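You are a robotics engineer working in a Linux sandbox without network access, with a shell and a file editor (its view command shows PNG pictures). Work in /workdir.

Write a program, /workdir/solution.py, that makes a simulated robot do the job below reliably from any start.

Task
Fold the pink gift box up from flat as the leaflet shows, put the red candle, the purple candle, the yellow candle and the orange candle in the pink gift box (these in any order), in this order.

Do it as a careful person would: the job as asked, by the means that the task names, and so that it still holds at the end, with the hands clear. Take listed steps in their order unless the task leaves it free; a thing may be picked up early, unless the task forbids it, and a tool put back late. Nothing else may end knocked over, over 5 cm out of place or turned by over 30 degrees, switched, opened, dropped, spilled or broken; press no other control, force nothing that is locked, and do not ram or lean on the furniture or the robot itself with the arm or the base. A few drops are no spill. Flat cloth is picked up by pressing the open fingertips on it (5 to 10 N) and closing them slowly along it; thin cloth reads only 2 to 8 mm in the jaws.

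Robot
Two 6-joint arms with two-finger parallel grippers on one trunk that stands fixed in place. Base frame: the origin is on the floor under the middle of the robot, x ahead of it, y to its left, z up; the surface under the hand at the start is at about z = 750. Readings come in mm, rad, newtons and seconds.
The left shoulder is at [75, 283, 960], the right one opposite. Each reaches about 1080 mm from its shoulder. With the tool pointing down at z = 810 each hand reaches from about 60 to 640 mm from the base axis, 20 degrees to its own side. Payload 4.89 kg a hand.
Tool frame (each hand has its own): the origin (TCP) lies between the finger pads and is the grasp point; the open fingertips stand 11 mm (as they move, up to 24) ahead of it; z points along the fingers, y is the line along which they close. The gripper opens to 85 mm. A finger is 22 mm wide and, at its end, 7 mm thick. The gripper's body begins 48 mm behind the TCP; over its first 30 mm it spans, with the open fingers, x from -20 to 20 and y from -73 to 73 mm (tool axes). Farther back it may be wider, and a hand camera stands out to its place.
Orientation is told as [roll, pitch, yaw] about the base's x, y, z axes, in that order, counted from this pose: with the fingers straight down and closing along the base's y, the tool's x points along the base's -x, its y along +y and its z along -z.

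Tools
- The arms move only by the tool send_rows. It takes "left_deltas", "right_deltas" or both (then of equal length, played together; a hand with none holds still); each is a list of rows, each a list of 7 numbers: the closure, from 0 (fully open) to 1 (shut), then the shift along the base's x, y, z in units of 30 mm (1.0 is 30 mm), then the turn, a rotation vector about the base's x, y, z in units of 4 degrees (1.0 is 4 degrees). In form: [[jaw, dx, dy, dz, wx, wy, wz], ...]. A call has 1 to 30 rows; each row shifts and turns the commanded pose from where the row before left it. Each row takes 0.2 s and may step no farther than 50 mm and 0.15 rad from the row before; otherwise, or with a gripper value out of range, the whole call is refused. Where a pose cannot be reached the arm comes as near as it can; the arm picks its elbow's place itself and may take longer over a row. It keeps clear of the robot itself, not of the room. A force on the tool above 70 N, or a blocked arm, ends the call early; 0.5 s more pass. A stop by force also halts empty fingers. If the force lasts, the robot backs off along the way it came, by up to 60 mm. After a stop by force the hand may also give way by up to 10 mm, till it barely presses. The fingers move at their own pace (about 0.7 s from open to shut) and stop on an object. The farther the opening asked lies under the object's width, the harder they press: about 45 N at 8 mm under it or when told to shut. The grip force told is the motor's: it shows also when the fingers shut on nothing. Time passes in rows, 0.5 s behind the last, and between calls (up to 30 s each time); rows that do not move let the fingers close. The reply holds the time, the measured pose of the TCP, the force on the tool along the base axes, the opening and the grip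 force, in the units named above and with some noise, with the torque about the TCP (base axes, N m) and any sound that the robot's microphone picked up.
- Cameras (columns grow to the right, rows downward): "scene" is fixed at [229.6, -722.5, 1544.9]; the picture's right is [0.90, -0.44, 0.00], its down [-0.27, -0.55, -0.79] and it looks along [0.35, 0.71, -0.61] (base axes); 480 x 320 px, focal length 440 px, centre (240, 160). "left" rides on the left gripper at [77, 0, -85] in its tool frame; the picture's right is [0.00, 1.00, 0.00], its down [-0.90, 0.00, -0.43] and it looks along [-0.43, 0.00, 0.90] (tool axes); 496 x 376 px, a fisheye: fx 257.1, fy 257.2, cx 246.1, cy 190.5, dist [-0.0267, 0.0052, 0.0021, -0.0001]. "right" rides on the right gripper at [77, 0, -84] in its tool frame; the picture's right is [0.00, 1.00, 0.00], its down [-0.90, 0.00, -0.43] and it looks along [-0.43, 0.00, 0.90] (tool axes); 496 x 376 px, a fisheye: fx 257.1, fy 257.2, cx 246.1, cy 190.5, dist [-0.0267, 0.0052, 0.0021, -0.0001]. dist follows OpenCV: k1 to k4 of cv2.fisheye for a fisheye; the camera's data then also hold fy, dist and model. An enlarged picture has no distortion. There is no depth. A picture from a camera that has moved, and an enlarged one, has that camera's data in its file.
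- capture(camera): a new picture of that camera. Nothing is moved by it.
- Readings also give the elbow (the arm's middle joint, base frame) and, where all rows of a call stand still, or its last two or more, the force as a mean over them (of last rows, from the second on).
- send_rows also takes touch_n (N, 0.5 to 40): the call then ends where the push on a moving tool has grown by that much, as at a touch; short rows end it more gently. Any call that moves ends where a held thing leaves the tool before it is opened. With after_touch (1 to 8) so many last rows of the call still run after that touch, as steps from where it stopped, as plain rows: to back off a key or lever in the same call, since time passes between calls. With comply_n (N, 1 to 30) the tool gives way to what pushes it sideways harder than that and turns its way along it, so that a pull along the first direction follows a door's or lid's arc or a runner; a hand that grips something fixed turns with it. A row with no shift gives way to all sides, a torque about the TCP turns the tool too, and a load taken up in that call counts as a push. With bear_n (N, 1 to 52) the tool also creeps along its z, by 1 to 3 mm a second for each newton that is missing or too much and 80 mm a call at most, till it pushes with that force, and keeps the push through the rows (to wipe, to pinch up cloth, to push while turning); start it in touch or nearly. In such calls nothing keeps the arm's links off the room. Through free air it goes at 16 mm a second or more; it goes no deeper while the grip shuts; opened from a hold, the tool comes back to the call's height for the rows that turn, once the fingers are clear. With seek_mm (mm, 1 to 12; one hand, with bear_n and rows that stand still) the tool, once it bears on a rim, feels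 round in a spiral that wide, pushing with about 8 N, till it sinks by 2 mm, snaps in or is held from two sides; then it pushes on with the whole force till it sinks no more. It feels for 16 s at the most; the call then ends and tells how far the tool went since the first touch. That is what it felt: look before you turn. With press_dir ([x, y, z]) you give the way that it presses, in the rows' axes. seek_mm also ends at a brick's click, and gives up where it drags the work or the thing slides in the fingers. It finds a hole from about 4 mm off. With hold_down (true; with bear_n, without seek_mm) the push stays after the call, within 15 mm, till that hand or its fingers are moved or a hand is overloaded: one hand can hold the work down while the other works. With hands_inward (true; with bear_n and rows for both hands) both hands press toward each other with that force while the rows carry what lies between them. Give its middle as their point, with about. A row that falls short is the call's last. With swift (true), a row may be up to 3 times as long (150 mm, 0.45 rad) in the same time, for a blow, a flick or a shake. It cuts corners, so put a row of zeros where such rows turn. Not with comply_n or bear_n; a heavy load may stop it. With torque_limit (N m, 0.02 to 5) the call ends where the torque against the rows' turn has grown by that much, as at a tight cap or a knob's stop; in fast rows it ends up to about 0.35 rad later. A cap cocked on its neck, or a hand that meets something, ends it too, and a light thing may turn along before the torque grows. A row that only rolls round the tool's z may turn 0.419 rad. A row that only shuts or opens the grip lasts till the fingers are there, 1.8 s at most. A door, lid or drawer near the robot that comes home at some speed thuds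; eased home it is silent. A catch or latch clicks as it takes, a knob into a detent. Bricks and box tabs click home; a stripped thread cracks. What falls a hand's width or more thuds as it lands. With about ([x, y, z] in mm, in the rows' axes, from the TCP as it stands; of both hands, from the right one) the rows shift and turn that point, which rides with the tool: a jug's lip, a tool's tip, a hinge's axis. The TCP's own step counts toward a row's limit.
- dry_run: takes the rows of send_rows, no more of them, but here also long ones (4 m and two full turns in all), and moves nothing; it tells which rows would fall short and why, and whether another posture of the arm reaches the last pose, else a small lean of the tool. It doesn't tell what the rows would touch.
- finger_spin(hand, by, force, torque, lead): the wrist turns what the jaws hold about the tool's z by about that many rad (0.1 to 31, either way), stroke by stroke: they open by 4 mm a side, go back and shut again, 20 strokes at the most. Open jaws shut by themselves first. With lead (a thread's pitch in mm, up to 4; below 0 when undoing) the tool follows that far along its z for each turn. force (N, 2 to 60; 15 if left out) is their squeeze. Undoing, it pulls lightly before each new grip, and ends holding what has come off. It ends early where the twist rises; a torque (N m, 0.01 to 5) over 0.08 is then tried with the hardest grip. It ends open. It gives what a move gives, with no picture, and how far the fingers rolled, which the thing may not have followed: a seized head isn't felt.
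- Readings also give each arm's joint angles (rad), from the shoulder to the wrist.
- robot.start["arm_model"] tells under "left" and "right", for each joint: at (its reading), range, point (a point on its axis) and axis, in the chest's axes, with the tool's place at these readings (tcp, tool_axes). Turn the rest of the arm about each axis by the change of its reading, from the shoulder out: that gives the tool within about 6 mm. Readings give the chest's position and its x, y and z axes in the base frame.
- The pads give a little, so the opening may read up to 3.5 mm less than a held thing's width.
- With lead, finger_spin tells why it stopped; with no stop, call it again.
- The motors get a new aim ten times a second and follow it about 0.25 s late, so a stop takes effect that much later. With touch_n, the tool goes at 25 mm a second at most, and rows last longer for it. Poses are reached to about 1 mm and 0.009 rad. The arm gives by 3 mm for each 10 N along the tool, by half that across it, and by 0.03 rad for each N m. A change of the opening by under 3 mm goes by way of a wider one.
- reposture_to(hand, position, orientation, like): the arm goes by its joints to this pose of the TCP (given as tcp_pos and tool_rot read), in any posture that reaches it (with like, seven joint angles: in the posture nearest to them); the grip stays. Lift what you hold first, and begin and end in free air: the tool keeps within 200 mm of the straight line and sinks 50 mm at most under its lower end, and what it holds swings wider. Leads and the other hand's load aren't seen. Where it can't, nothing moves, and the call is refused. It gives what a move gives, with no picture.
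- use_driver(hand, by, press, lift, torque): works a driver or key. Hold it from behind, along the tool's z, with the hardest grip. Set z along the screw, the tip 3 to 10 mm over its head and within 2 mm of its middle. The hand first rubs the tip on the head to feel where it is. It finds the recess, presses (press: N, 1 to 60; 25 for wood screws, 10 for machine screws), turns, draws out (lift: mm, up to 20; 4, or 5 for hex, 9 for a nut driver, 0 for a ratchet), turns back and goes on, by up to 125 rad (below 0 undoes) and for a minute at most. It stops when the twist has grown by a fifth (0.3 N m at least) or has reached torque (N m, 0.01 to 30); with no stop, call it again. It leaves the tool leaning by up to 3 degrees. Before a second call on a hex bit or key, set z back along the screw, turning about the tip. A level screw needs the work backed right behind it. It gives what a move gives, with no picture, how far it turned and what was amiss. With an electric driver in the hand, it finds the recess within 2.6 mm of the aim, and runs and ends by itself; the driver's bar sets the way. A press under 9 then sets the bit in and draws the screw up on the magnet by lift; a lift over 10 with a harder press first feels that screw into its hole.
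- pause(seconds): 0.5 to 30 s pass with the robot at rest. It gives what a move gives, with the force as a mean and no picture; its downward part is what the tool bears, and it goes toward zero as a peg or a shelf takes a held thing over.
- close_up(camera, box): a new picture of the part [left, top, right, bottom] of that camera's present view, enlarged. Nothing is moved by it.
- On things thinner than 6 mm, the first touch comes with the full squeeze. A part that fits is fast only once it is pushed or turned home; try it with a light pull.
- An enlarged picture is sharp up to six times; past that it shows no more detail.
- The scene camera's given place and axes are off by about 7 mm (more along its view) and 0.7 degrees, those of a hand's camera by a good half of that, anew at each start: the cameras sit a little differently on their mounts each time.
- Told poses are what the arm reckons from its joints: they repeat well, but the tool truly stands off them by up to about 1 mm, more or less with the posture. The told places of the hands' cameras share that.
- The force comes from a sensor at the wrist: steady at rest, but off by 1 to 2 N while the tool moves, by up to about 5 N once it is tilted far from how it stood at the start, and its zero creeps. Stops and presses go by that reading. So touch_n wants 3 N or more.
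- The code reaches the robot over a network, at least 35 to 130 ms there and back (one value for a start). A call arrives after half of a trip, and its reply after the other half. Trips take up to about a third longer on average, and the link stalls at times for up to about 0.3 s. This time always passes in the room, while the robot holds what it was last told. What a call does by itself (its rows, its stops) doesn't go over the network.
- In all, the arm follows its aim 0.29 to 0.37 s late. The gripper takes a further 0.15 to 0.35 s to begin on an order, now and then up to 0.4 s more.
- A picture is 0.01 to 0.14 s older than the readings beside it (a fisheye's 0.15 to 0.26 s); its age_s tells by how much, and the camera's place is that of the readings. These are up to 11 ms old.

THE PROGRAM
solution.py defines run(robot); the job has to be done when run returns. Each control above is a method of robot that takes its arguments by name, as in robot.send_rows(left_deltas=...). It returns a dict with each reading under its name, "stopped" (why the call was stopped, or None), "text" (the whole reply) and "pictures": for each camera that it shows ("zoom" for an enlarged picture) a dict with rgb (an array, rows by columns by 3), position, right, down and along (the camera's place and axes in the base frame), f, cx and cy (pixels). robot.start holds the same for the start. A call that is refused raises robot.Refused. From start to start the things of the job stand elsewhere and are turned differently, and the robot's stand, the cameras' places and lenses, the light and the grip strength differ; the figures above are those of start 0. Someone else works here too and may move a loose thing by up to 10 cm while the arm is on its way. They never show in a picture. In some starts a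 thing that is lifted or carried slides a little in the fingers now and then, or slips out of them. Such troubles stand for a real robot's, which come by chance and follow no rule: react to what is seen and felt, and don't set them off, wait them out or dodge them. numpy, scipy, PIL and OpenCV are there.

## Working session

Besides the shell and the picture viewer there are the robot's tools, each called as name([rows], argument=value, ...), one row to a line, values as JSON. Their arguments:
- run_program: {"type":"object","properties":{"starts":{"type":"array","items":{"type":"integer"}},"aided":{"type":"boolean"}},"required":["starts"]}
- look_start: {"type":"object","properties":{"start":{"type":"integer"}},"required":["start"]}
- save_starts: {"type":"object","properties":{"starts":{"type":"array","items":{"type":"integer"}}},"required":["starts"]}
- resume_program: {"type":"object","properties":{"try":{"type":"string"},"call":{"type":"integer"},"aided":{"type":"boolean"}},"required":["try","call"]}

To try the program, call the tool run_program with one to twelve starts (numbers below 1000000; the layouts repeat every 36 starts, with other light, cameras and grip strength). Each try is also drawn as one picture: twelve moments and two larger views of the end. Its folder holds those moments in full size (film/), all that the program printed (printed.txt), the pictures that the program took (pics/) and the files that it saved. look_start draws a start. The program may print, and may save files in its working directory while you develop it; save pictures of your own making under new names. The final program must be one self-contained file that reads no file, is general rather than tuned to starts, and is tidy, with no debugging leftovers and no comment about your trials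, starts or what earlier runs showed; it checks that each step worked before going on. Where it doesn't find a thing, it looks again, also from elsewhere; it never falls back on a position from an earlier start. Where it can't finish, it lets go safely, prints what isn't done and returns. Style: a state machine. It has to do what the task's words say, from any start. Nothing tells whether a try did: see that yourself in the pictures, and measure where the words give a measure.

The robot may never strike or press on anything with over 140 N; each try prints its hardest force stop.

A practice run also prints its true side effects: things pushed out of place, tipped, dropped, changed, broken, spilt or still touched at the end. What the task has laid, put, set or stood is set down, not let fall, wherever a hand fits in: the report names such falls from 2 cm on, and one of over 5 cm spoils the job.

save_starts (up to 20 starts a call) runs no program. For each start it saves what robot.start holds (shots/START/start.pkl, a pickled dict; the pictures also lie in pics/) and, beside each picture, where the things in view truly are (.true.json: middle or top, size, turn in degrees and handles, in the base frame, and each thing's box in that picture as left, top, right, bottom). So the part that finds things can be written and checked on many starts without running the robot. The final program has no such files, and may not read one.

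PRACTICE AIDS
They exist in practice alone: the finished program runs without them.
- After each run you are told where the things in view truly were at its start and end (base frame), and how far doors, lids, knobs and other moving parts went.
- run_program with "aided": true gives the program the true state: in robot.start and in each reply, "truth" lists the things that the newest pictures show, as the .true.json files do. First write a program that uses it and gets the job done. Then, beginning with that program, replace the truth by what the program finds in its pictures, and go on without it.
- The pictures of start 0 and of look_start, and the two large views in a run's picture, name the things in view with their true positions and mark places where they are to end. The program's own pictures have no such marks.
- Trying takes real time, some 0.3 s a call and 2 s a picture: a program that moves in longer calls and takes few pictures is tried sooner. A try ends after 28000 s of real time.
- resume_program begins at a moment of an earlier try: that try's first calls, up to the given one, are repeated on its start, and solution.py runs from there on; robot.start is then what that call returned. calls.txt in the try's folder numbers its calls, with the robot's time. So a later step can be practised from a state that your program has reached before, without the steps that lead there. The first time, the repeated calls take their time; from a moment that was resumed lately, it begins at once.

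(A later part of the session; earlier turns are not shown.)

```bash
cd /workdir && cat src/c_box.py src/d_vision.py
```

```text
# ------------------------------------------------------------------ the box

class Box(namedtuple("Box", "frame raised tucked closed")):
    """The box: its raised walls (by side), tucked ears (by end and side), closed ends."""

    def placed(self, frame):
        return self._replace(frame=frame)

    def with_more(self, **parts):
        return self._replace(**{key: getattr(self, key) | {part} for key, part in parts.items()})

    def facing(self, end):
        """The box's frame, turned so that u points to this end."""
        return self.frame.moved(dyaw=90 - 90 * end)

    def wall_hinge(self, side, u=0.0):
        """The frame on a long wall's crease whose u points outward."""
        return self.frame.moved(u, side * HALF_V, 90 * side)

    def end_hinge(self, end):
        return self.frame.moved(end * HALF_U, 0, 90 - 90 * end)

    def footprint(self):
        """Cuboids (low, high) in the box's frame that cover all the card."""
        u = {e: HALF_U + (3 if e in self.closed else FLAP + 2) for e in SIGNS}
        cuboids = [((-u[-1], -HALF_V, -9), (u[1], HALF_V, 9))]
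        for side in SIGNS:
            ear = {e: EAR_U + (0 if (e, side) in self.tucked else 62) for e in SIGNS}
            v = side * (HALF_V + (WALL if side not in self.raised else (ear[1] + ear[-1]) / 9 - 18))
            cuboids.append(((-ear[-1], min(v, 0), -9), (ear[1], max(v, 0), 9)))
        return cuboids

    def corners(self):
        return np.array([(u, v, 0) for low, high in self.footprint()
                         for u, v in product((low[0], high[0]), (low[1], high[1]))])

    def standing(self, folding=None):
        """Cuboids round the upright card, and round the sweep of a wall being folded."""
        spans = [(side, HALF_V - 2, HALF_V + 5, 55) for side in self.raised]
        if folding:
            spans += [(folding, v, HALF_V + WALL, z) for v, z in ((20, 30), (30, 44), (45, 55))]
        cuboids = []
        for side, v0, v1, z in spans:
            ear = {e: EAR_U + (0 if (e, side) in self.tucked else 62) for e in SIGNS}
            low, high = sorted((side * v0, side * v1))
            cuboids.append(((-ear[-1], low, -9), (ear[1], high, z)))
        for end in self.closed:
            low, high = sorted((end * (HALF_U - 9), end * (HALF_U + 2)))
            cuboids.append(((low, -HALF_V, -9), (high, HALF_V, 56)))
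        return cuboids

    def gap(self, cuboids, points):
        local = self.frame.into(points)
        return np.min([cuboid_gap(local, *c) for c in cuboids] + [999 + 0 * local[..., 0]], 0)

    def panels(self, angles=(87.0, 87.0)):
        """Each piece of card as (corners in the box's frame, whether its place is sure)."""
        pieces = [([(u * HALF_U, v * HALF_V, CARD) for u, v in ((1, 1), (1, -1), (-1, -1), (-1, 1))],
                   False)]
        for side, angle in zip(SIGNS, angles):
            up = side in self.raised
            angle, face = (angle, -CARD / 2) if up else (0.0, CARD / 2)
            along = np.array([0, side * cos(angle), sin(angle)])
            inward = np.array([0, -side * sin(angle), cos(angle)])
            foot = np.array([0, side * HALF_V, CARD / 2]) + face * inward
            pieces.append(([foot + u * EAR_U * X + r * WALL * along
                            for u, r in ((1, 0), (1, 1), (-1, 1), (-1, 0))], True))
            for end in set(SIGNS) - self.closed:
                bend = 84 if (end, side) in self.tucked else -13 if up else 0
                ear = end * cos(bend) * X + sin(bend) * inward
                pieces.append(([foot + end * EAR_U * X + a * ear + r * along
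                                for a, r in EAR_OUTLINE], not up))
        for end in SIGNS:
            if end in self.closed:
                profile = [(CARD / 2, HALF_V, 0), (CARD / 2, HALF_V, 55.5), (-8, HALF_V - 3, 55.5),
                           (-8, HALF_V - 3, 0)]
            else:
                profile = [(0, HALF_V, CARD), (WALL, HALF_V, CARD), (WALL, HALF_V - 3, CARD),
                           (FLAP, HALF_V - 5.5, CARD)]
            for (x0, v0, z0), (x1, v1, z1) in zip(profile, profile[1:]):
                u0, u1 = end * (HALF_U + x0), end * (HALF_U + x1)
                pieces.append(([(u0, v0, z0), (u1, v1, z1), (u1, -v1, z1), (u0, -v0, z0)], True))
        return [(np.array(corners, float), sure) for corners, sure in pieces]


# ------------------------------------------------------------------ vision

# Colours as (log red/green, log blue/green), counted from the mat's grey.
COLOURS = {"mat": (0.0, 0.0), "paint": (0.1, -0.16), "pink": (0.29, 0.04), "print": (0.6, 0.1),
           "red": (1.1, 0.07), "purple": (0.42, 0.6), "yellow": (0.29, -1.2),
           "orange": (0.6, -0.65), "wood": (0.12, -0.42), "cold": (-0.4, 0.1)}


class Picture:
    """A picture with its camera; `mount` corrects the camera's told place and axes."""

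    def __init__(self, data, mount=np.zeros(6)):
        self.data, self.mount = data, mount
        self.rgb = cv2.GaussianBlur(data["rgb"].astype(np.float32), (0, 0), 0.7)
        self.size = self.rgb.shape[:2]
        self.position = np.asarray(data["position"], float)
        self.axes = np.column_stack([data["right"], data["down"], data["along"]])
        self.labels = self.pinkness = None

    def project(self, points, mount=None):
        mount = self.mount if mount is None else mount
        local = ((points - self.position) @ self.axes - mount[:3]) @ rotation(mount[3:])
        across, depth, lens = local[..., :2], local[..., 2], self.data
        if lens.get("model") == "fisheye":
            radius = norm(across) + 1e-9
            angle = np.arctan2(radius, depth)
            scale = angle * np.polyval([*lens["dist"][::-1], 1], angle ** 2) / radius
        else:
            scale = 1 / np.maximum(depth, 1.0)
        focal = (lens["f"], lens.get("fy", lens["f"]))
        return across * scale[..., None] * focal + (lens["cx"], lens["cy"]) - 0.5

    def shows(self, pixels):
        return ((pixels > 2) & (pixels < np.subtract(self.size[::-1], 3))).all(-1)

    @staticmethod
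    def sample(image, pixels, how=cv2.INTER_LINEAR):
        return cv2.remap(image, pixels.astype(np.float32), None, how)

    def from_above(self, image, points):
        """An image's values at a grid of points, and which of them are in view."""
        pixels = self.project(points)
        return self.sample(image, pixels), self.shows(pixels)

    def tints(self):
        """Log red/green, log blue/green and where the pixel is a fairly bright grey."""
        logs = np.log(self.rgb + 4)
        red, blue = logs[..., 0] - logs[..., 1], logs[..., 2] - logs[..., 1]
        grey = (logs[..., 1] > 4.2) & (abs(red - 0.04) < 0.17) & (blue < 0.15) & (blue > -0.35)
        return red, blue, grey

    def classify(self, desk):
        """Name each pixel's colour, taking the mat as the measure of grey."""
        mat = desk.out(grid(np.arange(20, 420, 6), np.arange(30 - DESK_WIDTH, -30, 6)))
        green, seen = self.from_above(self.rgb[..., 1], mat)
        if seen.sum() > 200:
            self.rgb *= 110 / np.clip(np.percentile(green[seen], 75), 30, 110)
        red, blue, grey = self.tints()
        values, seen = self.from_above(np.dstack([red, blue, grey, self.rgb[..., 1]]), mat)
        values = values[seen & (values[..., 2] > 0.99)]
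        if len(values) > 100:
            lean = values[:, 1] - values[:, 0]
            values = values[lean > np.percentile(lean, 35)]
        red0, blue0, _, level = np.median(values, 0) if len(values) > 50 else (0, 0, 0, 140)
        tint = np.dstack([red - red0, blue - blue0])
        self.labels = norm(tint[:, :, None] - np.array(list(COLOURS.values()))).argmin(2)
        brightest = self.rgb.max(2)
        dull = (self.labels <= list(COLOURS).index("print")) & (brightest < 0.42 * level)
        self.labels[dull | (brightest < 0.16 * level)] = -1
        glare = (self.rgb[..., 0] > 243) & (self.labels < list(COLOURS).index("pink"))
        self.labels[glare] = -1
        r, g, b = (self.rgb / np.exp([red0, 0, blue0])).transpose(2, 0, 1)
        self.pinkness = ((r - g) + 0.6 * (b - g)).astype(np.float32)
        return self

    def mask(self, *names):
        return np.isin(self.labels, [list(COLOURS).index(name) for name in names])

    def shows_empty(self, foot):
        """Whether the place where a candle would stand is in plain view, and bare."""
        pixels = self.project(foot + grid((-8, 0, 8), (-8, 0, 8)) + CANDLE_H / 2 * Z)
        bare = self.sample(self.mask("mat").astype(np.uint8), pixels, cv2.INTER_NEAREST)
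        return bool((self.shows(pixels) & (bare > 0)).all()) and self.data.get("model") == "fisheye"

    def silhouette(self, outlines):
        canvas = np.zeros(self.size, np.uint8)
        for outline in self.project(outlines).clip(-2000, 2000):
            cv2.fillPoly(canvas, [np.round(outline * 8).astype(np.int32)], 1, shift=3)
        return canvas


def climb(score, start, steps, rounds):
    """Pattern search for a higher score, halving the steps in each round."""
    best, top = np.array(start, float), score(start)
    moves = np.vstack([np.diag(steps), -np.diag(steps)]).astype(float)
    for _ in range(rounds):
        for _ in range(30):
            before = top
            for move in moves:
                value = score(best + move)
                if value > top:
                    best, top = best + move, value
            if top == before:
                break
        moves /= 2
    return top, best


class MatEdges:
    """Where the bluish mat borders on warmer things, as gradients on the table's plane."""

    STEP = 5
    XS, YS = np.arange(0, 1600, STEP), np.arange(-1300, 1000, STEP)

    def __init__(self, pictures):
        points = grid(self.XS, self.YS) + TABLE * Z
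        total, count = 0.0, 0
        for picture in pictures:
            red, blue, grey = picture.tints()
            values, seen = picture.from_above(np.dstack([blue - red, grey]), points)
            usable = (seen & (values[..., 1] > 0.9)).astype(np.float32)
            weight = cv2.GaussianBlur(usable, (0, 0), 2)
            blueness = cv2.GaussianBlur(values[..., 0] * usable, (0, 0), 2) / (weight + 1e-6)
            known = cv2.erode((weight > 0.25).astype(np.uint8), np.ones((3, 3)))
            total = total + np.stack(np.gradient(blueness), -1).clip(-0.05, 0.05) * known[..., None]
            count = count + known
        self.slope = (total / np.sqrt(np.maximum(count, 1.0))[..., None]).astype(np.float32)

    def sums(self, frame, us, vs):
        """Running sums: of the slope in u along v, and of the slope in v along u."""
        cells = (frame.out(grid(us, vs))[..., 1::-1] - (self.YS[0], self.XS[0])) / self.STEP
        slope = Picture.sample(self.slope, cells)
        return np.cumsum(slope @ frame.u[:2], 1), np.cumsum(slope @ frame.v[:2], 0)

    def desk(self):
        """The desk's frame: from its front left corner, u into the desk, the wall at v = 0."""
        us, vs = np.arange(100, 1500, self.STEP), np.arange(-900, 1100, self.STEP)
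        width, depth = int(DESK_WIDTH / self.STEP), 500 // self.STEP
        found = []
        for yaw in np.arange(-80.0, 80.0):
            frame = Frame((0, 0), yaw)
            front, sides = self.sums(frame, us, vs)
            sides = sides[depth:] - sides[:-depth]
            score = (front[:-depth, width:] - front[:-depth, :-width]
                     - sides[:, width:] + sides[:, :-width])
            i, j = np.unravel_index(score.argmax(), score.shape)
            found.append((score[i, j], frame.moved(us[i], vs[j + width])))
        return max(found, key=lambda f: f[0])[1]

    def leaflet(self, desk):
        """The frame in the middle of the leaflet's foot, with u pointing behind it."""
        us, vs = np.arange(-80, 260, self.STEP), np.arange(-360, 360, self.STEP)
        width = int(LEAFLET_WIDTH / self.STEP)
        found = []
        for yaw in np.arange(-20.0, 21.0):
            frame = desk.moved(350, -DESK_WIDTH / 2, yaw)
            foot, _ = self.sums(frame, us, vs)
            score = foot[:, :-width] - foot[:, width:]
            i, j = np.unravel_index(score.argmax(), score.shape)
            found.append((score[i, j], frame.moved(us[i], vs[j] + LEAFLET_WIDTH / 2)))
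        return max(found, key=lambda f: f[0])[1]


def overlap(pictures, weights, outlines):
    return sum(cv2.sumElems(cv2.bitwise_and(w, w, mask=p.silhouette(outlines)))[0]
               for p, w in zip(pictures, weights))


def card_weights(pictures):
    """For each pixel: 1 for card, -1 for what lies behind the card, 0 for what may hide it."""
    return [p.mask("pink").astype(np.float32) - p.mask("mat", "paint", "wood") for p in pictures]


def edge_points(corners, shares):
    """Points at these shares of every edge of a polygon, in order round it."""
    ahead = np.roll(corners, -1, 0) - corners
    return (corners[:, None] + shares[:, None] * ahead[:, None]).reshape(-1, 3)


def box_outlines(box, angles=(87.0, 87.0)):
    """The panels' outlines in the box's frame, each with the same number of points."""
    return np.array([edge_points(corners, np.arange(0, 1, len(corners) / 23.9))
                     for corners, _ in box.panels(angles)])


def card_score(pictures, box):
    return overlap(pictures, card_weights(pictures), box.frame.out(box_outlines(box)))


def search_box(pictures, box, area, yaws):
    """The frame in which the box's silhouette covers the pink best."""
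    weights, outlines = card_weights(pictures), box_outlines(box)
    pink = sum(np.multiply(*p.from_above(w, area)) for p, w in zip(pictures, weights)) > 0.5
    pink = cv2.morphologyEx(pink.astype(np.uint8), cv2.MORPH_OPEN, np.ones((5, 5))) > 0
    if pink.sum() < 200:
        return None

    def score(q):
        return overlap(pictures, weights, Frame(q, q[2]).out(outlines))

    middle = area[pink].mean(0)[:2]
    starts = sorted(((*middle, yaw) for yaw in yaws), key=score)[-2:]
    starts.append((*box.frame.origin[:2], box.frame.yaw))
    _, q = max((climb(score, s, (16, 16, 8), 4) for s in starts), key=lambda f: f[0])
    return Frame(q, q[2])


def fit_box(pictures, box, calibrate=False):
    """Fit the box's outline to the pink's edges.

    Gives the frame, the long walls' angles, the camera's mount and how many
    edge points agree.  The mount is fitted too if `calibrate` is set.
    """
    shares = (np.arange(10) + 0.5) / 10
    panels = box.panels()
    lengths = np.concatenate([np.repeat(norm(np.roll(c, -1, 0) - c) * sure, 10) for c, sure in panels])
    chosen = lengths > 30
    weight = np.sqrt(lengths[chosen] / 100)
    prior = np.array([*box.frame.origin[:2], box.frame.yaw, 90, 90, *pictures[0].mount])
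    spread = np.array([50, 50, 20] + [1 if box.closed else 5] * 2
                      + ([2.5] * 3 + [0.3] * 3 if calibrate else [1e-3] * 6))

    def points(q, slide=0.0):
        local = np.vstack([edge_points(c, shares + slide) for c, _ in box.panels(q[3:5])])
        return Frame(q, q[2]).out(local[chosen])

    def measure(picture, q, reach):
        picture.mount = q[5:]
        pixels = picture.project(points(q))
        normal = (picture.project(points(q, 0.01)) - pixels) @ np.array([[0, 1], [-1, 0]])
        normal /= norm(normal)[:, None] + 1e-9
        cover = picture.silhouette(Frame(q, q[2]).out(box_outlines(box, q[3:5])))
        ends = picture.sample(cover, pixels[:, None] + np.array([[-4], [4]]) * normal[:, None],
                              cv2.INTER_NEAREST).astype(int)
        normal *= (ends[:, 0] - ends[:, 1])[:, None]
        offsets = np.arange(-reach - 2, reach + 2.1, 0.5)
        lines = pixels[:, None] + offsets[:, None] * normal[:, None]
        profile = picture.sample(picture.pinkness, lines)
        kinds = picture.sample(card_weights([picture])[0], lines, cv2.INTER_NEAREST)
        drop = (profile[:, :-8] - profile[:, 8:]) * (kinds[:, :-8] > 0) * (kinds[:, 8:] < 0)
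        use = (drop.max(1) > 8) & picture.shows(lines).all(1) & (ends[:, 0] != ends[:, 1])
        window = np.take_along_axis(profile, drop.argmax(1)[:, None] + np.arange(9), 1)
        filled = (window - window[:, 8:]) / np.maximum(window[:, :1] - window[:, 8:], 1)
        edge = offsets[drop.argmax(1)] + 0.5 * filled.clip(0, 1).sum(1) - 0.25
        return picture, use, normal[use], (pixels + edge[:, None] * normal)[use]

    def misses(q, edges):
        model = points(q)
        return np.concatenate([((p.project(model[use], q[5:]) - found) * normal).sum(1) * weight[use]
                               for p, use, normal, found in edges])

    steps = np.zeros(len(prior))
    for reach in (9, 5, 3):
        edges = [measure(p, prior + steps * spread, reach) for p in pictures]

        def residuals(s):
            miss = misses(prior + s * spread, edges)
            return np.concatenate([miss / np.sqrt(0.5 + abs(miss)), 0.7 * s])

        steps = least_squares(residuals, steps, max_nfev=15).x
    q = prior + steps * spread
    agreeing = int((abs(misses(q, edges)) < 1.2).sum())
    return Frame(q, q[2]), dict(zip(SIGNS, q[3:5])), q[5:], agreeing


def find_candle(picture, colour, area):
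    """A candle's place on the table and the share of it that shows; None if it doesn't."""
    own = picture.mask(colour)
    if colour == "red":
        own |= picture.mask("print") & (cv2.dilate(own.astype(np.uint8), np.ones((3, 3))) > 0)
    above, seen = picture.from_above(own.astype(np.float32), area + CANDLE_H / 2 * Z)
    blob = cv2.GaussianBlur(above * seen, (0, 0), 3)
    if blob.max() < 0.45:
        return None
    weights = [cv2.GaussianBlur(own - 0.7 * picture.mask("mat", "paint", "pink"), (0, 0), 2)]
    rings = np.array([CANDLE_R * heading(a) + z * Z for a in range(0, 360, 20)
                      for z in (1, CANDLE_H - 6)])

    def outline(q):
        points = rings + (*q, TABLE)
        hull = cv2.convexHull(picture.project(points).astype(np.float32), returnPoints=False)
        return points[hull[:, 0]][None]

    start = area[np.unravel_index(blob.argmax(), blob.shape)][:2]
    _, q = climb(lambda q: overlap([picture], weights, outline(q)), start, (4, 4), 4)
    whole = cv2.contourArea(picture.project(outline(q)[0]).astype(np.float32))
    share = (own & (picture.silhouette(outline(q)) > 0)).sum() / max(whole, 1.0)
    return (np.array([*q, TABLE]), share) if share > 0.35 else None
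```

```bash
cd /workdir && cat src/e_paths.py src/g_hands.py
```

```text
# ------------------------------------------------------------------ the worker's strokes

HALF_FINGER, FINGER_DEPTH = 11.0, 13.0
HOVER = 80.0
STIFFNESS = 3.1


def beside(hinge, x, z, camera):
    """Shut fingers whose narrow side is at (x, z) from a crease, facing it."""
    return fingertips(hinge.at(x + HALF_FINGER, 0, z), camera)


def wall_upright(hinge, camera):
    """From under a long wall's raised edge, push the wall upright."""
    poses = [beside(hinge, 56, 1.5, camera)]
    for angle in (*range(14, 30, 4), *range(32, 60, 6), *range(62, 91, 7)):
        edge = WALL - np.interp(angle, (30, 60), (3.5, 0))
        below = np.interp(angle, (45, 90), (12, 18)) - CARD / 2
        poses.append(beside(hinge, edge * cos(angle) + CARD / 2 * sin(angle),
                            edge * sin(angle) - below, camera))
    return poses


def wall_over(hinge, camera, angles, off=CARD / 2):
    """Follow a long wall's outside while it bends in past upright."""
    return [beside(hinge, 40 * cos(a) + off * sin(a),
                   CARD / 2 + 40 * sin(a) - off * cos(a) - np.interp(a, (90, 130), (3, 0.5)), camera)
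            for a in angles]


def ear_sweep(box, end, side, camera, angles):
    """Follow an ear's outside as it swings in; at 0 it is in line with its wall."""
    poses = []
    for a in angles:
        off = CARD / 2 + HALF_FINGER * abs(cos(a)) + FINGER_DEPTH * abs(sin(a))
        u, v = EAR_U + 42 * cos(a) + off * sin(a), HALF_V - 42 * sin(a) + off * cos(a)
        poses.append(fingertips(box.frame.at(end * u, side * v, np.interp(a, (5, 50), (7, 30))), camera))
    return poses


def wall_nudge(box, end, side, camera):
    """Come up to a long wall that its ear has pulled outward."""
    hinge = box.wall_hinge(side, 60 * end)
    return [beside(hinge, x, z, camera) for x, z in ((19, HOVER), (19, 35), (1, 35))]


def flap_upright(hinge, camera):
    """From under the flap's raised edge, curl it and then swing it up."""
    curl = [(56.4 + 53 * cos(a), 53 * sin(a) - 12) for a in range(16, 57, 5)]
    rise = [(98.4 * cos(a), 98.4 * sin(a) - 14) for a in range(32, 65, 4)]
    return [beside(hinge, x, z, camera) for x, z in [(116, 3)] + curl + rise]


def astride(hinge, x, z, opening, camera):
    """Fingers across a crease, with the inner finger's pad at (x, z) from it."""
    return fingertips(hinge.at(x + opening / 2, 0, z), camera, opening)


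def flap_regrip(hinge, camera, twist):
    """Keep the flap up while the hand turns by a quarter and opens."""
    turning = [fingertips(hinge.at(43 + HALF_FINGER * cos(a) + FINGER_DEPTH * sin(a), 0, 74.5),
                          camera + twist * a / 90) for a in range(6, 91, 6)]
    return turning + [astride(hinge, 56, 74.5, w, camera + twist) for w in range(4, 41, 4)]


def flap_over(hinge, camera):
    """Roll the inner wall over the ears and down with the inner finger."""
    way = ((40, 78, 40), (24, 82, 40), (8, 83, 40), (-8, 80, 40), (-20, 72, 40), (-26, 62, 40),
           (-27, 54, 40), (-27, 44, 36), (-27, 36, 32), (-28, 24, 34), (-28, 14, 33), (-27, 6, 31))
    return [astride(hinge, *step, camera) for step in way]


def wall_grip(box, side, camera, opening=0.0):
    """Fingers on both sides of a long wall; `camera` counts from the box's u."""
    return fingertips(box.frame.at(0, side * (HALF_V + 1), 32), box.frame.yaw + camera, opening)


def pin_pose(point, camera, lean):
    """Shut fingers that lean and touch the card at a point."""
    return fingertips(point + (CARD + HALF_FINGER * sin(lean)) * Z, camera, lean=lean)


def candle_grip(foot, camera, lean, opening):
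    """The pads about the middle of a candle whose foot is at this point."""
    return Pose(foot + 24 * Z - 9.5 * along_fingers(camera, lean), camera, lean, opening)


# ------------------------------------------------------------------ motion

class Hands:
    """Moves the hands by rows and keeps track of the aim that each was last given."""

    def __init__(self, robot):
        self.robot, self.reply = robot, robot.start
        self.aim, self.axes, self.zero = {}, {}, {}
        self.gripping = dict.fromkeys(HANDS, False)
        self.clicks = 0
        for hand in HANDS:
            self.adopt(hand, self.width(hand))

    def width(self, hand):
        return float(np.clip(self.reply[hand + "_gripper_width"], 0, 85))

    def position(self, hand):
        return np.array(self.reply[hand + "_tcp_pos"], float)

    def force(self, hand):
        """The force on a hand, counted from when it last rested free."""
        reading = self.reply.get(hand + "_mean force", self.reply[hand + "_ft_force"])
        return np.array(reading, float) - self.zero.get(hand, 0.0)

    def adopt(self, hand, opening):
        """Take the measured pose as the aim."""
        turned = Rotation.from_euler("xyz", self.reply[hand + "_tool_rot"]).as_matrix()
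        axes = self.axes[hand] = turned @ np.diag([-1.0, 1.0, -1.0])
        self.aim[hand] = Pose(self.position(hand), bearing(axes[:, 0]),
                              -np.degrees(np.arcsin(axes[2, 0])), opening)

    def settle(self, hand):
        """At rest in free air: note where the hand really is and what its sensor reads."""
        self.adopt(hand, self.aim[hand].opening)
        self.zero[hand] = self.force(hand) + self.zero.get(hand, 0.0)

    def take(self, reply):
        self.clicks += str(reply.get("heard") or "").count("click")
        if "left_tcp_pos" in reply:
            self.reply = reply
        return reply

    def move(self, hand, poses, step=40.0, rest=0, **options):
        """Go through the poses; gives why the robot stopped on the way, or None."""
        rows, tcp, axes = [], self.aim[hand].tcp, self.axes[hand]
        for pose in poses:
            shift, turn = pose.tcp - tcp, turn_between(axes, pose.axes)
            count = int(max(norm(shift) / step, norm(turn) / 8.2) - 1e-6) + 1
            closure = 1.0 if self.gripping[hand] else 1 - pose.opening / 85
            rows += [[closure, *(shift / count / 30), *(turn / count / 4)]] * count
            tcp, axes = pose.tcp, pose.axes
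        rows = np.array(rows + [[rows[-1][0], 0, 0, 0, 0, 0, 0]] * rest)
        self.aim[hand], self.axes[hand] = poses[-1], axes
        for part in np.array_split(rows, (len(rows) + 29) // 30):
            reply = self.take(self.robot.send_rows(**{hand + "_deltas": part.tolist()}, **options))
            if reply["stopped"]:
                for each in HANDS:
                    self.adopt(each, self.aim[each].opening)
                return reply["stopped"]
        if norm(self.position(hand) - tcp) > 15 + norm(self.force(hand)):
            self.adopt(hand, self.aim[hand].opening)
            return "fell short"
        return None

    def go(self, hand, poses, **how):
        """A move that has to get to its end."""
        stop = self.move(hand, poses, **how)
        if stop:
            raise Setback("%s hand: %s" % (hand, stop))

    def shift(self, hand, shift, **how):
        self.go(hand, [self.aim[hand].shifted(shift)], **how)

    def load(self, hand, wanted, tolerance, steps=7):
        """Move the aim until the force on the hand is the wanted one; tells if it is."""
        for _ in range(steps):
            missing = wanted - self.force(hand)
            if norm(missing) < tolerance:
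                return True
            self.shift(hand, -missing / STIFFNESS, step=2, rest=3)
        return norm(wanted - self.force(hand)) < 2 * tolerance

    def grip(self, hand, opening):
        """Shut the fingers on something that is about this wide; gives the width read."""
        self.gripping[hand] = True
        self.move(hand, [self.aim[hand].opened(opening)], rest=2)
        return self.width(hand)

    def release(self, hand, opening):
        self.gripping[hand] = False
        self.move(hand, [self.aim[hand].opened(opening)], rest=2)

    def wait(self, seconds):
        self.take(self.robot.pause(seconds=seconds))

    def picture(self, camera):
        return self.take(self.robot.capture(camera=camera))["pictures"][camera]
```

```bash
cd /workdir && cat src/h_job.py
```

```text
# ------------------------------------------------------------------ the job

PIN_FORCE, BRACE = 38.0, 9.0
CREASE_TIME = 6.0
VIEW_HEIGHT = 230.0
MAX_SETBACKS, MAX_STATES = 14, 260


class Job:
    """A state machine: each state is a method that gives the next state, or None at the end."""

    def __init__(self, robot):
        self.robot = robot
        self.hands = Hands(robot)
        self.pictures = [Picture(p) for p in robot.start["pictures"].values()]
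        edges = MatEdges(self.pictures)
        desk = edges.desk()
        self.room = Room(desk, edges.leaflet(desk))
        middle = desk.at(200, -DESK_WIDTH / 2)
        self.worker, self.holder = sorted((Arm(hand, robot.start) for hand in HANDS),
                                          key=lambda arm: arm.distance(middle))
        self.planner = Planner(self.room, self.worker, self.holder)
        self.resting = {arm.name: self.planner.resting_pose(arm) for arm in (self.worker, self.holder)}
        self.mounts = {}
        self.box = Box(Frame(middle, desk.yaw + 90), frozenset(), frozenset(), frozenset())
        self.angles = {}
        self.steps = []
        self.pinning = self.pressing = self.in_hand = None
        self.packed = set()
        self.shifts = self.setbacks = 0

    def run(self):
        state = self.survey
        for _ in range(MAX_STATES):
            try:
                state = state()
            except (Setback, self.robot.Refused) as trouble:
                print("setback in %s: %s" % (state.__name__, trouble))
                self.setbacks += 1
                state = self.recover
            if state is None or self.setbacks > MAX_SETBACKS:
                break
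        self.finish()

    # -------------------------------------------------------------- getting about and looking

    def other_shape(self, arm):
        other = self.holder if arm is self.worker else self.worker
        return other.shape([self.hands.aim[other.name]])

    def travel(self, arm, goal, rest=0):
        """Lift a hand clear of the work and take it to a pose in free air."""
        start = self.hands.aim[arm.name].at_height(HOVER)
        poses = [start] + self.planner.route(arm, start, goal, self.other_shape(arm))
        self.hands.go(arm.name, poses, rest=rest)

    def withdraw(self, arm):
        if arm is self.holder:
            self.pinning = None
        if norm(self.hands.aim[arm.name].tcp - self.resting[arm.name].tcp) > 20:
            self.travel(arm, self.resting[arm.name])

    def picture(self, camera):
        mount = self.mounts.get(camera, np.zeros(6))
        return Picture(self.hands.picture(camera), mount).classify(self.room.desk)

    def snap(self, hand):
        """A new picture; the candles that it shows are noted."""
        picture = self.picture(hand)
        self.note_candles(picture)
        return picture

    def note_candles(self, picture):
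        area = self.room.area()
        for colour in CANDLES:
            known = self.room.candles.get(colour)
            found = find_candle(picture, colour, area)
            if found is None:
                if known is not None and not self.pinning and picture.shows_empty(known):
                    del self.room.candles[colour]
                continue
            foot, share = found
            slant = norm((foot - picture.position)[:2]) / (picture.position[2] - TABLE)
            if known is None or norm(foot - known) > 22 or (share > 0.6 and slant < 1.0):
                self.room.candles[colour] = foot

    def view(self, arm, point, cameras, height, aside=62):
        """Take a hand over a point, with the camera on the first of these sides that suits."""
        other = self.other_shape(arm)
        if self.pinning:
            other = self.holder.shape([self.pinning.at_height(h) for h in (0, 40, HOVER, 1.5 * HOVER)])
        self.travel(arm, self.planner.view(arm, point, cameras, height, aside, other), rest=2)

    def view_box(self, attempt=0):
        """Take the worker's camera over the box; a later attempt looks from another side."""
        frame = self.box.frame
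        wish = self.hands.aim[self.worker.name].camera + 180 * (attempt > 0)
        cameras = sorted(frame.yaw + np.arange(0, 360, 45),
                         key=lambda c: abs(wrap(c - wish)) + 110 * abs(cos(c - frame.yaw))
                         + 0.5 * abs(wrap(c - self.worker.home(frame.origin))))
        self.view(self.worker, frame.origin, cameras, VIEW_HEIGHT + 30 * attempt,
                  aside=30 if len(self.box.raised) == 2 else 62)

    def locate(self, pictures, box, calibrate=False):
        """The box as these pictures show it, and its walls' angles; None if they don't."""
        area = self.room.area()
        area[self.room.leaflet.into(area)[..., 0] > -5] = self.room.desk.at(-900)
        yaws = box.frame.yaw + (np.arange(-30, 31, 15) if box.raised else np.arange(-90, 90, 15))
        frame = search_box(pictures, box, area, yaws)
        if frame is None:
            return None
        frame, angles, mount, agreeing = fit_box(pictures, box.placed(frame), calibrate)
        if agreeing < 30 * len(pictures) ** 0.5:
            return None
        if calibrate:
            self.mounts[self.worker.name] = mount
        return box.placed(frame), angles

    def look_at_box(self, *guesses, go_there=True):
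        """Find the box in one of these states, the likeliest first; looks from elsewhere if need be."""
        for attempt in range(4):
            if go_there or attempt:
                self.view_box(attempt)
            pictures = [self.snap(self.worker.name)]
            found = list(filter(None, (self.locate(pictures, guess) for guess in guesses)))
            if found:
                scores = [card_score(pictures, box) - 70 * i for i, (box, _) in enumerate(found)]
                self.box, self.angles = found[np.argmax(scores)]
                if norm(self.box.frame.origin - guesses[0].frame.origin) < 40 or attempt:
                    return
        raise Setback("the box is not to be seen")

    def confirm_box(self, hand):
        """A glance from close by, before a hand goes down into the box."""
        pictures = [self.picture(hand)]
        frame = search_box(pictures, self.box, self.room.area(), [self.box.frame.yaw])
        if frame is None or card_score(pictures, self.box) < 0.8 * card_score(pictures, self.box.placed(frame)):
            raise Setback("the box has been moved")

    # -------------------------------------------------------------- states: finding and planning

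    def survey(self):
        """Find the leaflet, the blank and the candles, and learn how the worker's camera sits."""
        self.withdraw(self.holder)
        desk, pictures = self.room.desk, []
        middle = desk.at(190, -DESK_WIDTH / 2)
        sides = sorted((desk.yaw + 90, desk.yaw - 90),
                       key=lambda c: abs(wrap(c - self.hands.aim[self.worker.name].camera)))
        for camera, height in ((sides[0], 270), (desk.yaw + 180, 170), (sides[1], 270)):
            self.view(self.worker, middle + 50 * heading(camera) * (height > 200), [camera], height)
            pictures.append(self.picture(self.worker.name))
        self.room.leaflet = MatEdges(self.pictures + pictures).leaflet(desk)
        found = self.locate(pictures, self.box, calibrate=True)
        if found is None:
            raise Setback("the blank is not to be seen")
        self.box, self.angles = found
        for picture in pictures:
            self.note_candles(picture)
        return self.decide

    def look(self):
        self.withdraw(self.holder)
        self.look_at_box(self.box)
        return self.decide

    def search(self):
        """Look round the desk for candles whose place is not known."""
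        desk = self.room.desk
        scene = self.picture("scene")
        hints = [find_candle(scene, c, self.room.area()) for c in CANDLES if c not in self.room.candles]
        spots = ((150, -160), (150, -600), (330, -160), (330, -600), (200, -370))
        for point in [hint[0] for hint in hints if hint] + [desk.at(*spot) for spot in spots]:
            if len(self.room.candles) < len(CANDLES):
                arm, other = sorted((self.worker, self.holder), key=lambda a: a.distance(point))
                self.withdraw(other)
                self.view(arm, point, arm.home(point) + np.array([0, 90, -90]), 260)
                self.snap(arm.name)
        lost = [colour for colour in CANDLES if colour not in self.room.candles]
        if lost:
            raise Setback("cannot find the %s candle" % lost[0])
        return self.decide

    def in_the_way(self, box, plan):
        return [colour for colour, foot in self.room.candles.items()
                if self.planner.room_for_candles(box, plan, foot[None])[0] < 6]

    def decide(self):
        """Plan the folds that are left and choose what comes first."""
        if len(self.room.candles) < len(CANDLES) and self.setbacks < MAX_SETBACKS // 2:
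            return self.search
        if len(self.box.closed) == 2:
            return self.pack
        plan = self.planner.next_fold(self.box, restless=self.shifts < 3)
        if plan is None:
            raise Setback("no place from which to fold")
        self.steps = [(self.box, plan)]
        if self.in_the_way(self.box, plan):
            return self.clear
        if len(plan.way) > 1:
            self.shifts += 1
            return self.drag if self.box.raised else self.slide
        return self.pin

    def clear(self):
        """Stand a candle that is in the way of the next fold aside."""
        box, plan = self.steps[0]
        steps = self.steps + self.planner.all_folds(plan.after)
        colour = self.in_the_way(box, plan)[0]
        self.carry(colour, lambda: self.planner.parking(colour, box, steps))
        return self.look

    # -------------------------------------------------------------- states: moving the box

    def slide(self):
        """Press on the flat blank and draw it along; it follows by a little over a half."""
        hand, way = self.worker.name, self.steps[0][1].way
        shift = np.append(way[-1, :2] - way[0, :2], 0)
        stroke = shift * min(1 / 0.6, 190 / norm(shift))
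        point = self.box.frame.origin - 0.2 * stroke
        pose = pin_pose(point, self.worker.home(point), 0)
        self.press(self.worker, pose, 15)
        self.hands.shift(hand, stroke, step=10)
        self.hands.shift(hand, 30 * Z)
        self.box = self.box.placed(Frame(way[-1], way[-1, 2]))
        return self.look

    def drag(self):
        """Take the box by a raised wall and slide it round on the table."""
        hand, plan = self.worker.name, self.steps[0][1]
        side, camera = plan.grip
        grip = wall_grip(self.box, side, camera, 40)
        self.travel(self.worker, grip.at_height(HOVER), rest=2)
        self.confirm_box(hand)
        self.hands.go(hand, [grip], step=12, touch_n=8)
        self.hands.go(hand, [wall_grip(self.box, side, camera, 0)], rest=3)
        if self.hands.grip(hand, 0) < 0.8:
            raise Setback("the wall is not between the fingers")
        boxes = [self.box.placed(Frame(place, place[2])) for place in plan.way]
        stop = self.hands.move(hand, [wall_grip(box, side, camera) for box in boxes], step=20)
        held = self.hands.aim[hand]
        self.box = min(boxes, key=lambda box: abs(wrap(box.frame.yaw + camera - held.camera))
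                       + norm(wall_grip(box, side, camera).tcp - held.tcp))
        self.hands.release(hand, 30)
        self.hands.shift(hand, 50 * Z, step=20)
        if stop:
            raise Setback("the box did not get to its place: " + stop)
        return self.look

    # -------------------------------------------------------------- states: folding

    def press(self, arm, pose, force):
        """Set shut fingers on the card and press it on the table."""
        hand = arm.name
        self.travel(arm, pose.at_height(HOVER))
        self.hands.go(hand, [pose.shifted(5 * Z)], step=5, rest=3, touch_n=10)
        self.hands.settle(hand)
        self.hands.go(hand, [pose.shifted(-force / STIFFNESS * Z)], step=3, rest=3)
        if not self.hands.load(hand, force * Z, 3):
            raise Setback("the %s hand finds no support under the card" % hand)

    def brace(self, sideways=0 * X):
        """Keep the holder's press up, and lean it against the worker's push."""
        self.pressing = sideways + PIN_FORCE * Z
        self.hands.load(self.holder.name, self.pressing, 2.5)

    def pin(self):
        """Pin the box with the holder and make sure that it still lies as planned."""
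        planned, plan = self.steps[0]
        self.pinning = plan.stance.pin
        self.view_box()
        self.press(self.holder, self.pinning, PIN_FORCE)
        self.look_at_box(planned, go_there=False)
        if self.box.frame.apart(planned.frame) > 9 or self.in_the_way(planned, plan):
            return self.look
        self.shifts = 0
        kind, end = plan.stance.part
        if kind == "wall":
            return self.fold_wall
        return self.fold_flap if {(end, 1), (end, -1)} <= self.box.tucked else self.fold_ears

    def stroke(self, poses, **how):
        """A folding stroke.  Card that springs off the fingers stops the robot; then it goes on."""
        hand = self.worker.name
        for attempt in range(4):
            stop = self.hands.move(hand, poses, **how)
            if stop is None:
                return
            if attempt and "left the tool" not in stop:
                break
            self.hands.load(self.holder.name, self.pressing, 3)
            tcp, width = self.hands.position(hand), self.hands.width(hand)
            nearest = np.argmin([norm(p.tcp - tcp) + 0.3 * abs(p.opening - width) for p in poses])
            poses = poses[min(nearest + 1, len(poses) - 1):]
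        raise Setback("a stroke was stopped: " + stop)

    def lift_edge(self, hinge, length, camera, force, radius, angle, hold):
        """Push on a flat panel's edge and take it up by friction, so that it stays ajar."""
        hand, inward = self.worker.name, -hinge.u
        self.travel(self.worker, beside(hinge, length + 7, HOVER, camera))
        self.hands.go(hand, [beside(hinge, length + 7, 6, camera)], step=15, rest=3)
        self.hands.settle(hand)
        self.hands.go(hand, [beside(hinge, length + 7, -1.2, camera)], step=2, rest=3)
        for _ in range(3):
            if self.hands.force(hand)[2] < 2:
                self.hands.shift(hand, -1.1 * Z, rest=3)
        # The fingertips pass just over the table, since they catch if they rub on it.
        self.hands.shift(hand, Z * (0.3 + self.hands.force(hand)[2] / STIFFNESS), rest=1)
        self.hands.shift(hand, 8.5 * inward, step=2, rest=3)
        self.hands.load(hand, -force * inward, 1 + force / 12)
        start = self.hands.aim[hand]

        def arc(a, r=radius):
            return start.shifted((radius - r * cos(a)) * inward + r * sin(a) * Z)

        self.stroke([arc(a) for a in range(4, angle + 1, 4)], rest=hold)
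        self.stroke([arc(36, radius + 28)], step=10)

    def fold_wall(self):
        """Raise a long wall and bend it in far enough to stay upright."""
        stance, hand = self.steps[0][1].stance, self.worker.name
        side, (camera, lift_u, bend_u) = stance.part[1], stance.choices
        lifting, hinge = self.box.wall_hinge(side, lift_u), self.box.wall_hinge(side, bend_u)
        self.brace(-BRACE * hinge.u)
        self.lift_edge(lifting, WALL, camera, 19, WALL - 19 / 2.9, 44, 5)
        upright = wall_upright(hinge, camera)
        self.stroke([beside(hinge, 60, 40, camera), upright[0]], step=15, rest=1)
        self.hands.settle(hand)
        self.stroke(upright)
        self.stroke(wall_over(hinge, camera, range(96, 157, 6)), step=6, rest=2)
        self.hands.wait(CREASE_TIME)
        self.stroke(wall_over(hinge, camera, range(156, 70, -15), off=3.4), step=12)
        before, after = self.box, self.box.with_more(raised=side)
        self.look_at_box(after, before)
        if side not in self.box.raised or self.angles[side] < 72:
            self.box = self.box._replace(raised=before.raised)
            raise Setback("the long wall does not stand")
        return self.look

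    def right_wall(self, end, side, camera):
        """Push a long wall back upright, till its ear bears on the floor of the box."""
        over, outside, against = wall_nudge(self.box, end, side, camera)
        self.travel(self.worker, over)
        self.stroke([outside], step=12, rest=3)
        self.hands.settle(self.worker.name)
        self.stroke([against], step=8, rest=3)
        self.hands.load(self.worker.name, 5 * side * self.box.frame.v, 1.6, steps=4)
        self.stroke([outside], step=20)

    def fold_ears(self):
        """Turn both ears of an end in."""
        stance = self.steps[0][1].stance
        end, before = stance.part[1], self.box
        self.brace()
        for side, camera in zip(SIGNS, stance.choices):
            sweep = ear_sweep(before, end, side, camera, range(-40, 151, 10))
            self.travel(self.worker, sweep[0].at_height(HOVER))
            self.stroke(sweep[:1], step=15)
            self.stroke(sweep[1:], rest=1)
            self.hands.wait(CREASE_TIME)
            self.stroke(ear_sweep(before, end, side, camera, (135, 120, 105, 90)))
            if not before.closed:
                self.right_wall(end, side, camera)
        sets = [{(end, side) for side in sides} for sides in (SIGNS, (1,), (-1,), ())]
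        others = {ear for ear in before.tucked if ear[0] != end}
        self.look_at_box(*(before._replace(tucked=frozenset(ears | others)) for ears in sets))
        if not sets[0] <= self.box.tucked:
            raise Setback("an ear is not turned in")
        return self.fold_flap

    def lock(self, hinge, camera):
        """Pinch an end wall shut and press on its rim; tells if the tabs went home."""
        hand, clicks = self.worker.name, self.hands.clicks
        pinch = [astride(hinge, 2 - width, 5.5, width, camera) for width in (26, 22, 18, 14, 10)]
        self.stroke(pinch + [pinch[-1].opened(0)], rest=3)
        self.stroke([astride(hinge, -13.4, 6, 20, camera)], rest=2)
        self.stroke([astride(hinge, -13.4, 72, 20, camera)], step=20)
        self.stroke([astride(hinge, -6, 66, 0, camera)], rest=3)
        self.stroke([astride(hinge, -6, 48, 0, camera)], step=2, rest=4)
        self.hands.load(hand, 21 * Z, 3, steps=2)
        rim = self.hands.position(hand)[2] - finger_length(0) - TABLE
        self.stroke([astride(hinge, -6, HOVER, 0, camera)], step=15)
        return self.hands.clicks > clicks or rim < WALL + CARD

    def fold_flap(self):
        """Raise the end wall, roll its inner half over the ears and lock its tabs."""
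        stance, hand = self.steps[0][1].stance, self.worker.name
        end, (camera, twist) = stance.part[1], stance.choices[2]
        hinge = self.box.end_hinge(end)
        self.brace()
        self.lift_edge(hinge, FLAP, camera, 8, 52, 48, 8)
        upright = flap_upright(hinge, camera)
        self.stroke(upright[:1], step=15, rest=1)
        self.hands.settle(hand)
        self.stroke(upright[1:] + flap_regrip(hinge, camera, twist))
        camera += twist
        self.stroke(flap_over(hinge, camera), step=4, rest=1)
        locked = self.lock(hinge, camera)
        for _ in range(2):
            if not locked:
                self.stroke([astride(hinge, -44, HOVER, 60, camera)], rest=2)
                self.stroke([astride(hinge, -44, 30, 60, camera), flap_over(hinge, camera)[-1]], step=6)
                locked = self.lock(hinge, camera)
        before = self.box
        self.look_at_box(before.with_more(closed=end), before)
        if end not in self.box.closed:
            raise Setback("the end wall did not come up")
        if not locked:
            print("the tabs of an end wall do not go into their slots")
            self.box = before
            return None
        return self.look

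    # -------------------------------------------------------------- states: the candles

    def take_candle(self, colour, targets):
        """Grip a candle; gives the plan for carrying it."""
        for _ in range(4):
            planned = self.room.candles[colour]
            goals, merits = targets()
            transfer = self.planner.transfer(colour, self.box, goals, merits, self.resting)
            if transfer is None:
                raise Setback("no way to carry the %s candle" % colour)
            arm, hand = transfer.arm, transfer.arm.name
            self.withdraw(self.holder if arm is self.worker else self.worker)
            self.travel(arm, transfer.grip.shifted(HOVER * Z), rest=2)
            self.hands.settle(hand)
            for height, slack in ((38, 14), (0, 14)):
                found = find_candle(self.snap(hand), colour, self.room.area())
                if found is None:
                    self.room.candles.pop(colour, None)
                    raise Setback("the %s candle is gone" % colour)
                self.room.candles[colour] = found[0]
                if norm(found[0] - planned) > slack:
                    break
                grip = transfer.grip.shifted(found[0] - planned)
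                self.hands.go(hand, [grip.at_height(self.hands.aim[hand].tip[2] - TABLE)])
                self.hands.go(hand, [grip.shifted(height * Z)], step=10, rest=2,
                              **({} if height else {"touch_n": 8}))
            else:
                if not 34 < self.hands.grip(hand, 2 * CANDLE_R) < 56:
                    raise Setback("the %s candle is not in the fingers" % colour)
                self.in_hand = (arm, colour, self.hands.aim[hand])
                return transfer
        raise Setback("the %s candle does not stay put" % colour)

    def set_down(self, arm, pose):
        """Lower a held candle till it stands, and let it go."""
        hand = arm.name
        stop = (self.hands.move(hand, [pose.shifted(7 * Z)], step=5, touch_n=5)
                or self.hands.move(hand, [pose.shifted(-6 * Z)], step=1.5, touch_n=4))
        if self.hands.width(hand) < 30:
            raise Setback("the candle slipped out")
        if stop is None or self.hands.position(hand)[2] - pose.tcp[2] > 20:
            raise Setback("the candle does not stand where it should")
        self.hands.release(hand, self.hands.width(hand) + 10)
        self.in_hand = None
        self.hands.shift(hand, HOVER * Z, step=20)

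    def carry(self, colour, targets):
        """Take a candle to the best of the places that `targets` gives."""
        self.packed.discard(colour)
        transfer = self.take_candle(colour, targets)
        arm, goal = transfer.arm, transfer.goal.opened(2 * CANDLE_R)
        start = self.hands.aim[arm.name]
        poses = [start.shifted(70 * Z)]
        poses += self.planner.route(arm, poses[0], goal.shifted(70 * Z), self.other_shape(arm))
        self.hands.go(arm.name, self.planner.kept_low(arm, poses, self.box, colour, self.other_shape(arm)),
                      step=25, rest=2)
        foot = Frame(goal.tcp + 9.5 * along_fingers(goal.camera, goal.lean), 0).origin
        if self.inside(foot):
            self.confirm_box(arm.name)
        self.set_down(arm, goal)
        self.room.candles[colour] = foot

    def inside(self, foot):
        u, v, _ = abs(self.box.frame.into(foot))
        return u < HALF_U - 25 and v < HALF_V - 15

    def pack(self):
        """Put the next candle in the box; one that is too far for that is first brought nearer."""
        self.packed = {c for c, foot in self.room.candles.items() if c in self.packed and self.inside(foot)}
        left = [colour for colour in self.room.candles if colour not in self.packed]
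        if not left:
            return None
        colour = min(left, key=lambda c: norm(self.room.candles[c] - self.box.frame.origin))
        if self.planner.transfer(colour, self.box, *self.planner.seats(colour, self.box), self.resting):
            self.carry(colour, lambda: self.planner.seats(colour, self.box))
            self.packed.add(colour)
        elif self.worker.distance(self.room.candles[colour]) > 880:
            self.carry(colour, lambda: self.planner.parking(colour, self.box, []))
        else:
            raise Setback("no room for the %s candle" % colour)
        return self.look

    # -------------------------------------------------------------- states: trouble and the end

    def let_go(self):
        """Put back a candle that is still held, open the fingers and lift both hands."""
        if self.in_hand:
            (arm, colour, taken), self.in_hand = self.in_hand, None
            if self.hands.width(arm.name) > 30:
                self.travel(arm, taken.shifted(70 * Z))
                self.set_down(arm, taken)
            else:
                self.room.candles.pop(colour, None)
        for hand in HANDS:
            if self.hands.gripping[hand]:
                self.hands.release(hand, min(self.hands.width(hand) + 20, 85))
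        for arm in (self.worker, self.holder):
            self.hands.move(arm.name, [self.hands.aim[arm.name].at_height(HOVER + 40)], step=12)

    def recover(self):
        self.let_go()
        return self.look if self.mounts else self.survey

    def finish(self):
        """Take the hands away and tell what isn't done."""
        try:
            self.let_go()
            for arm in (self.holder, self.worker):
                self.withdraw(arm)
        except (Setback, self.robot.Refused) as trouble:
            print("the hands could not be taken back:", trouble)
        undone = ["the box is not folded"] * (len(self.box.closed) < 2)
        undone += ["the %s candle is not in the box" % c for c in CANDLES if c not in self.packed]
        print("not done: " + "; ".join(undone) if undone else "done")


def run(robot):
    Job(robot).run()
```

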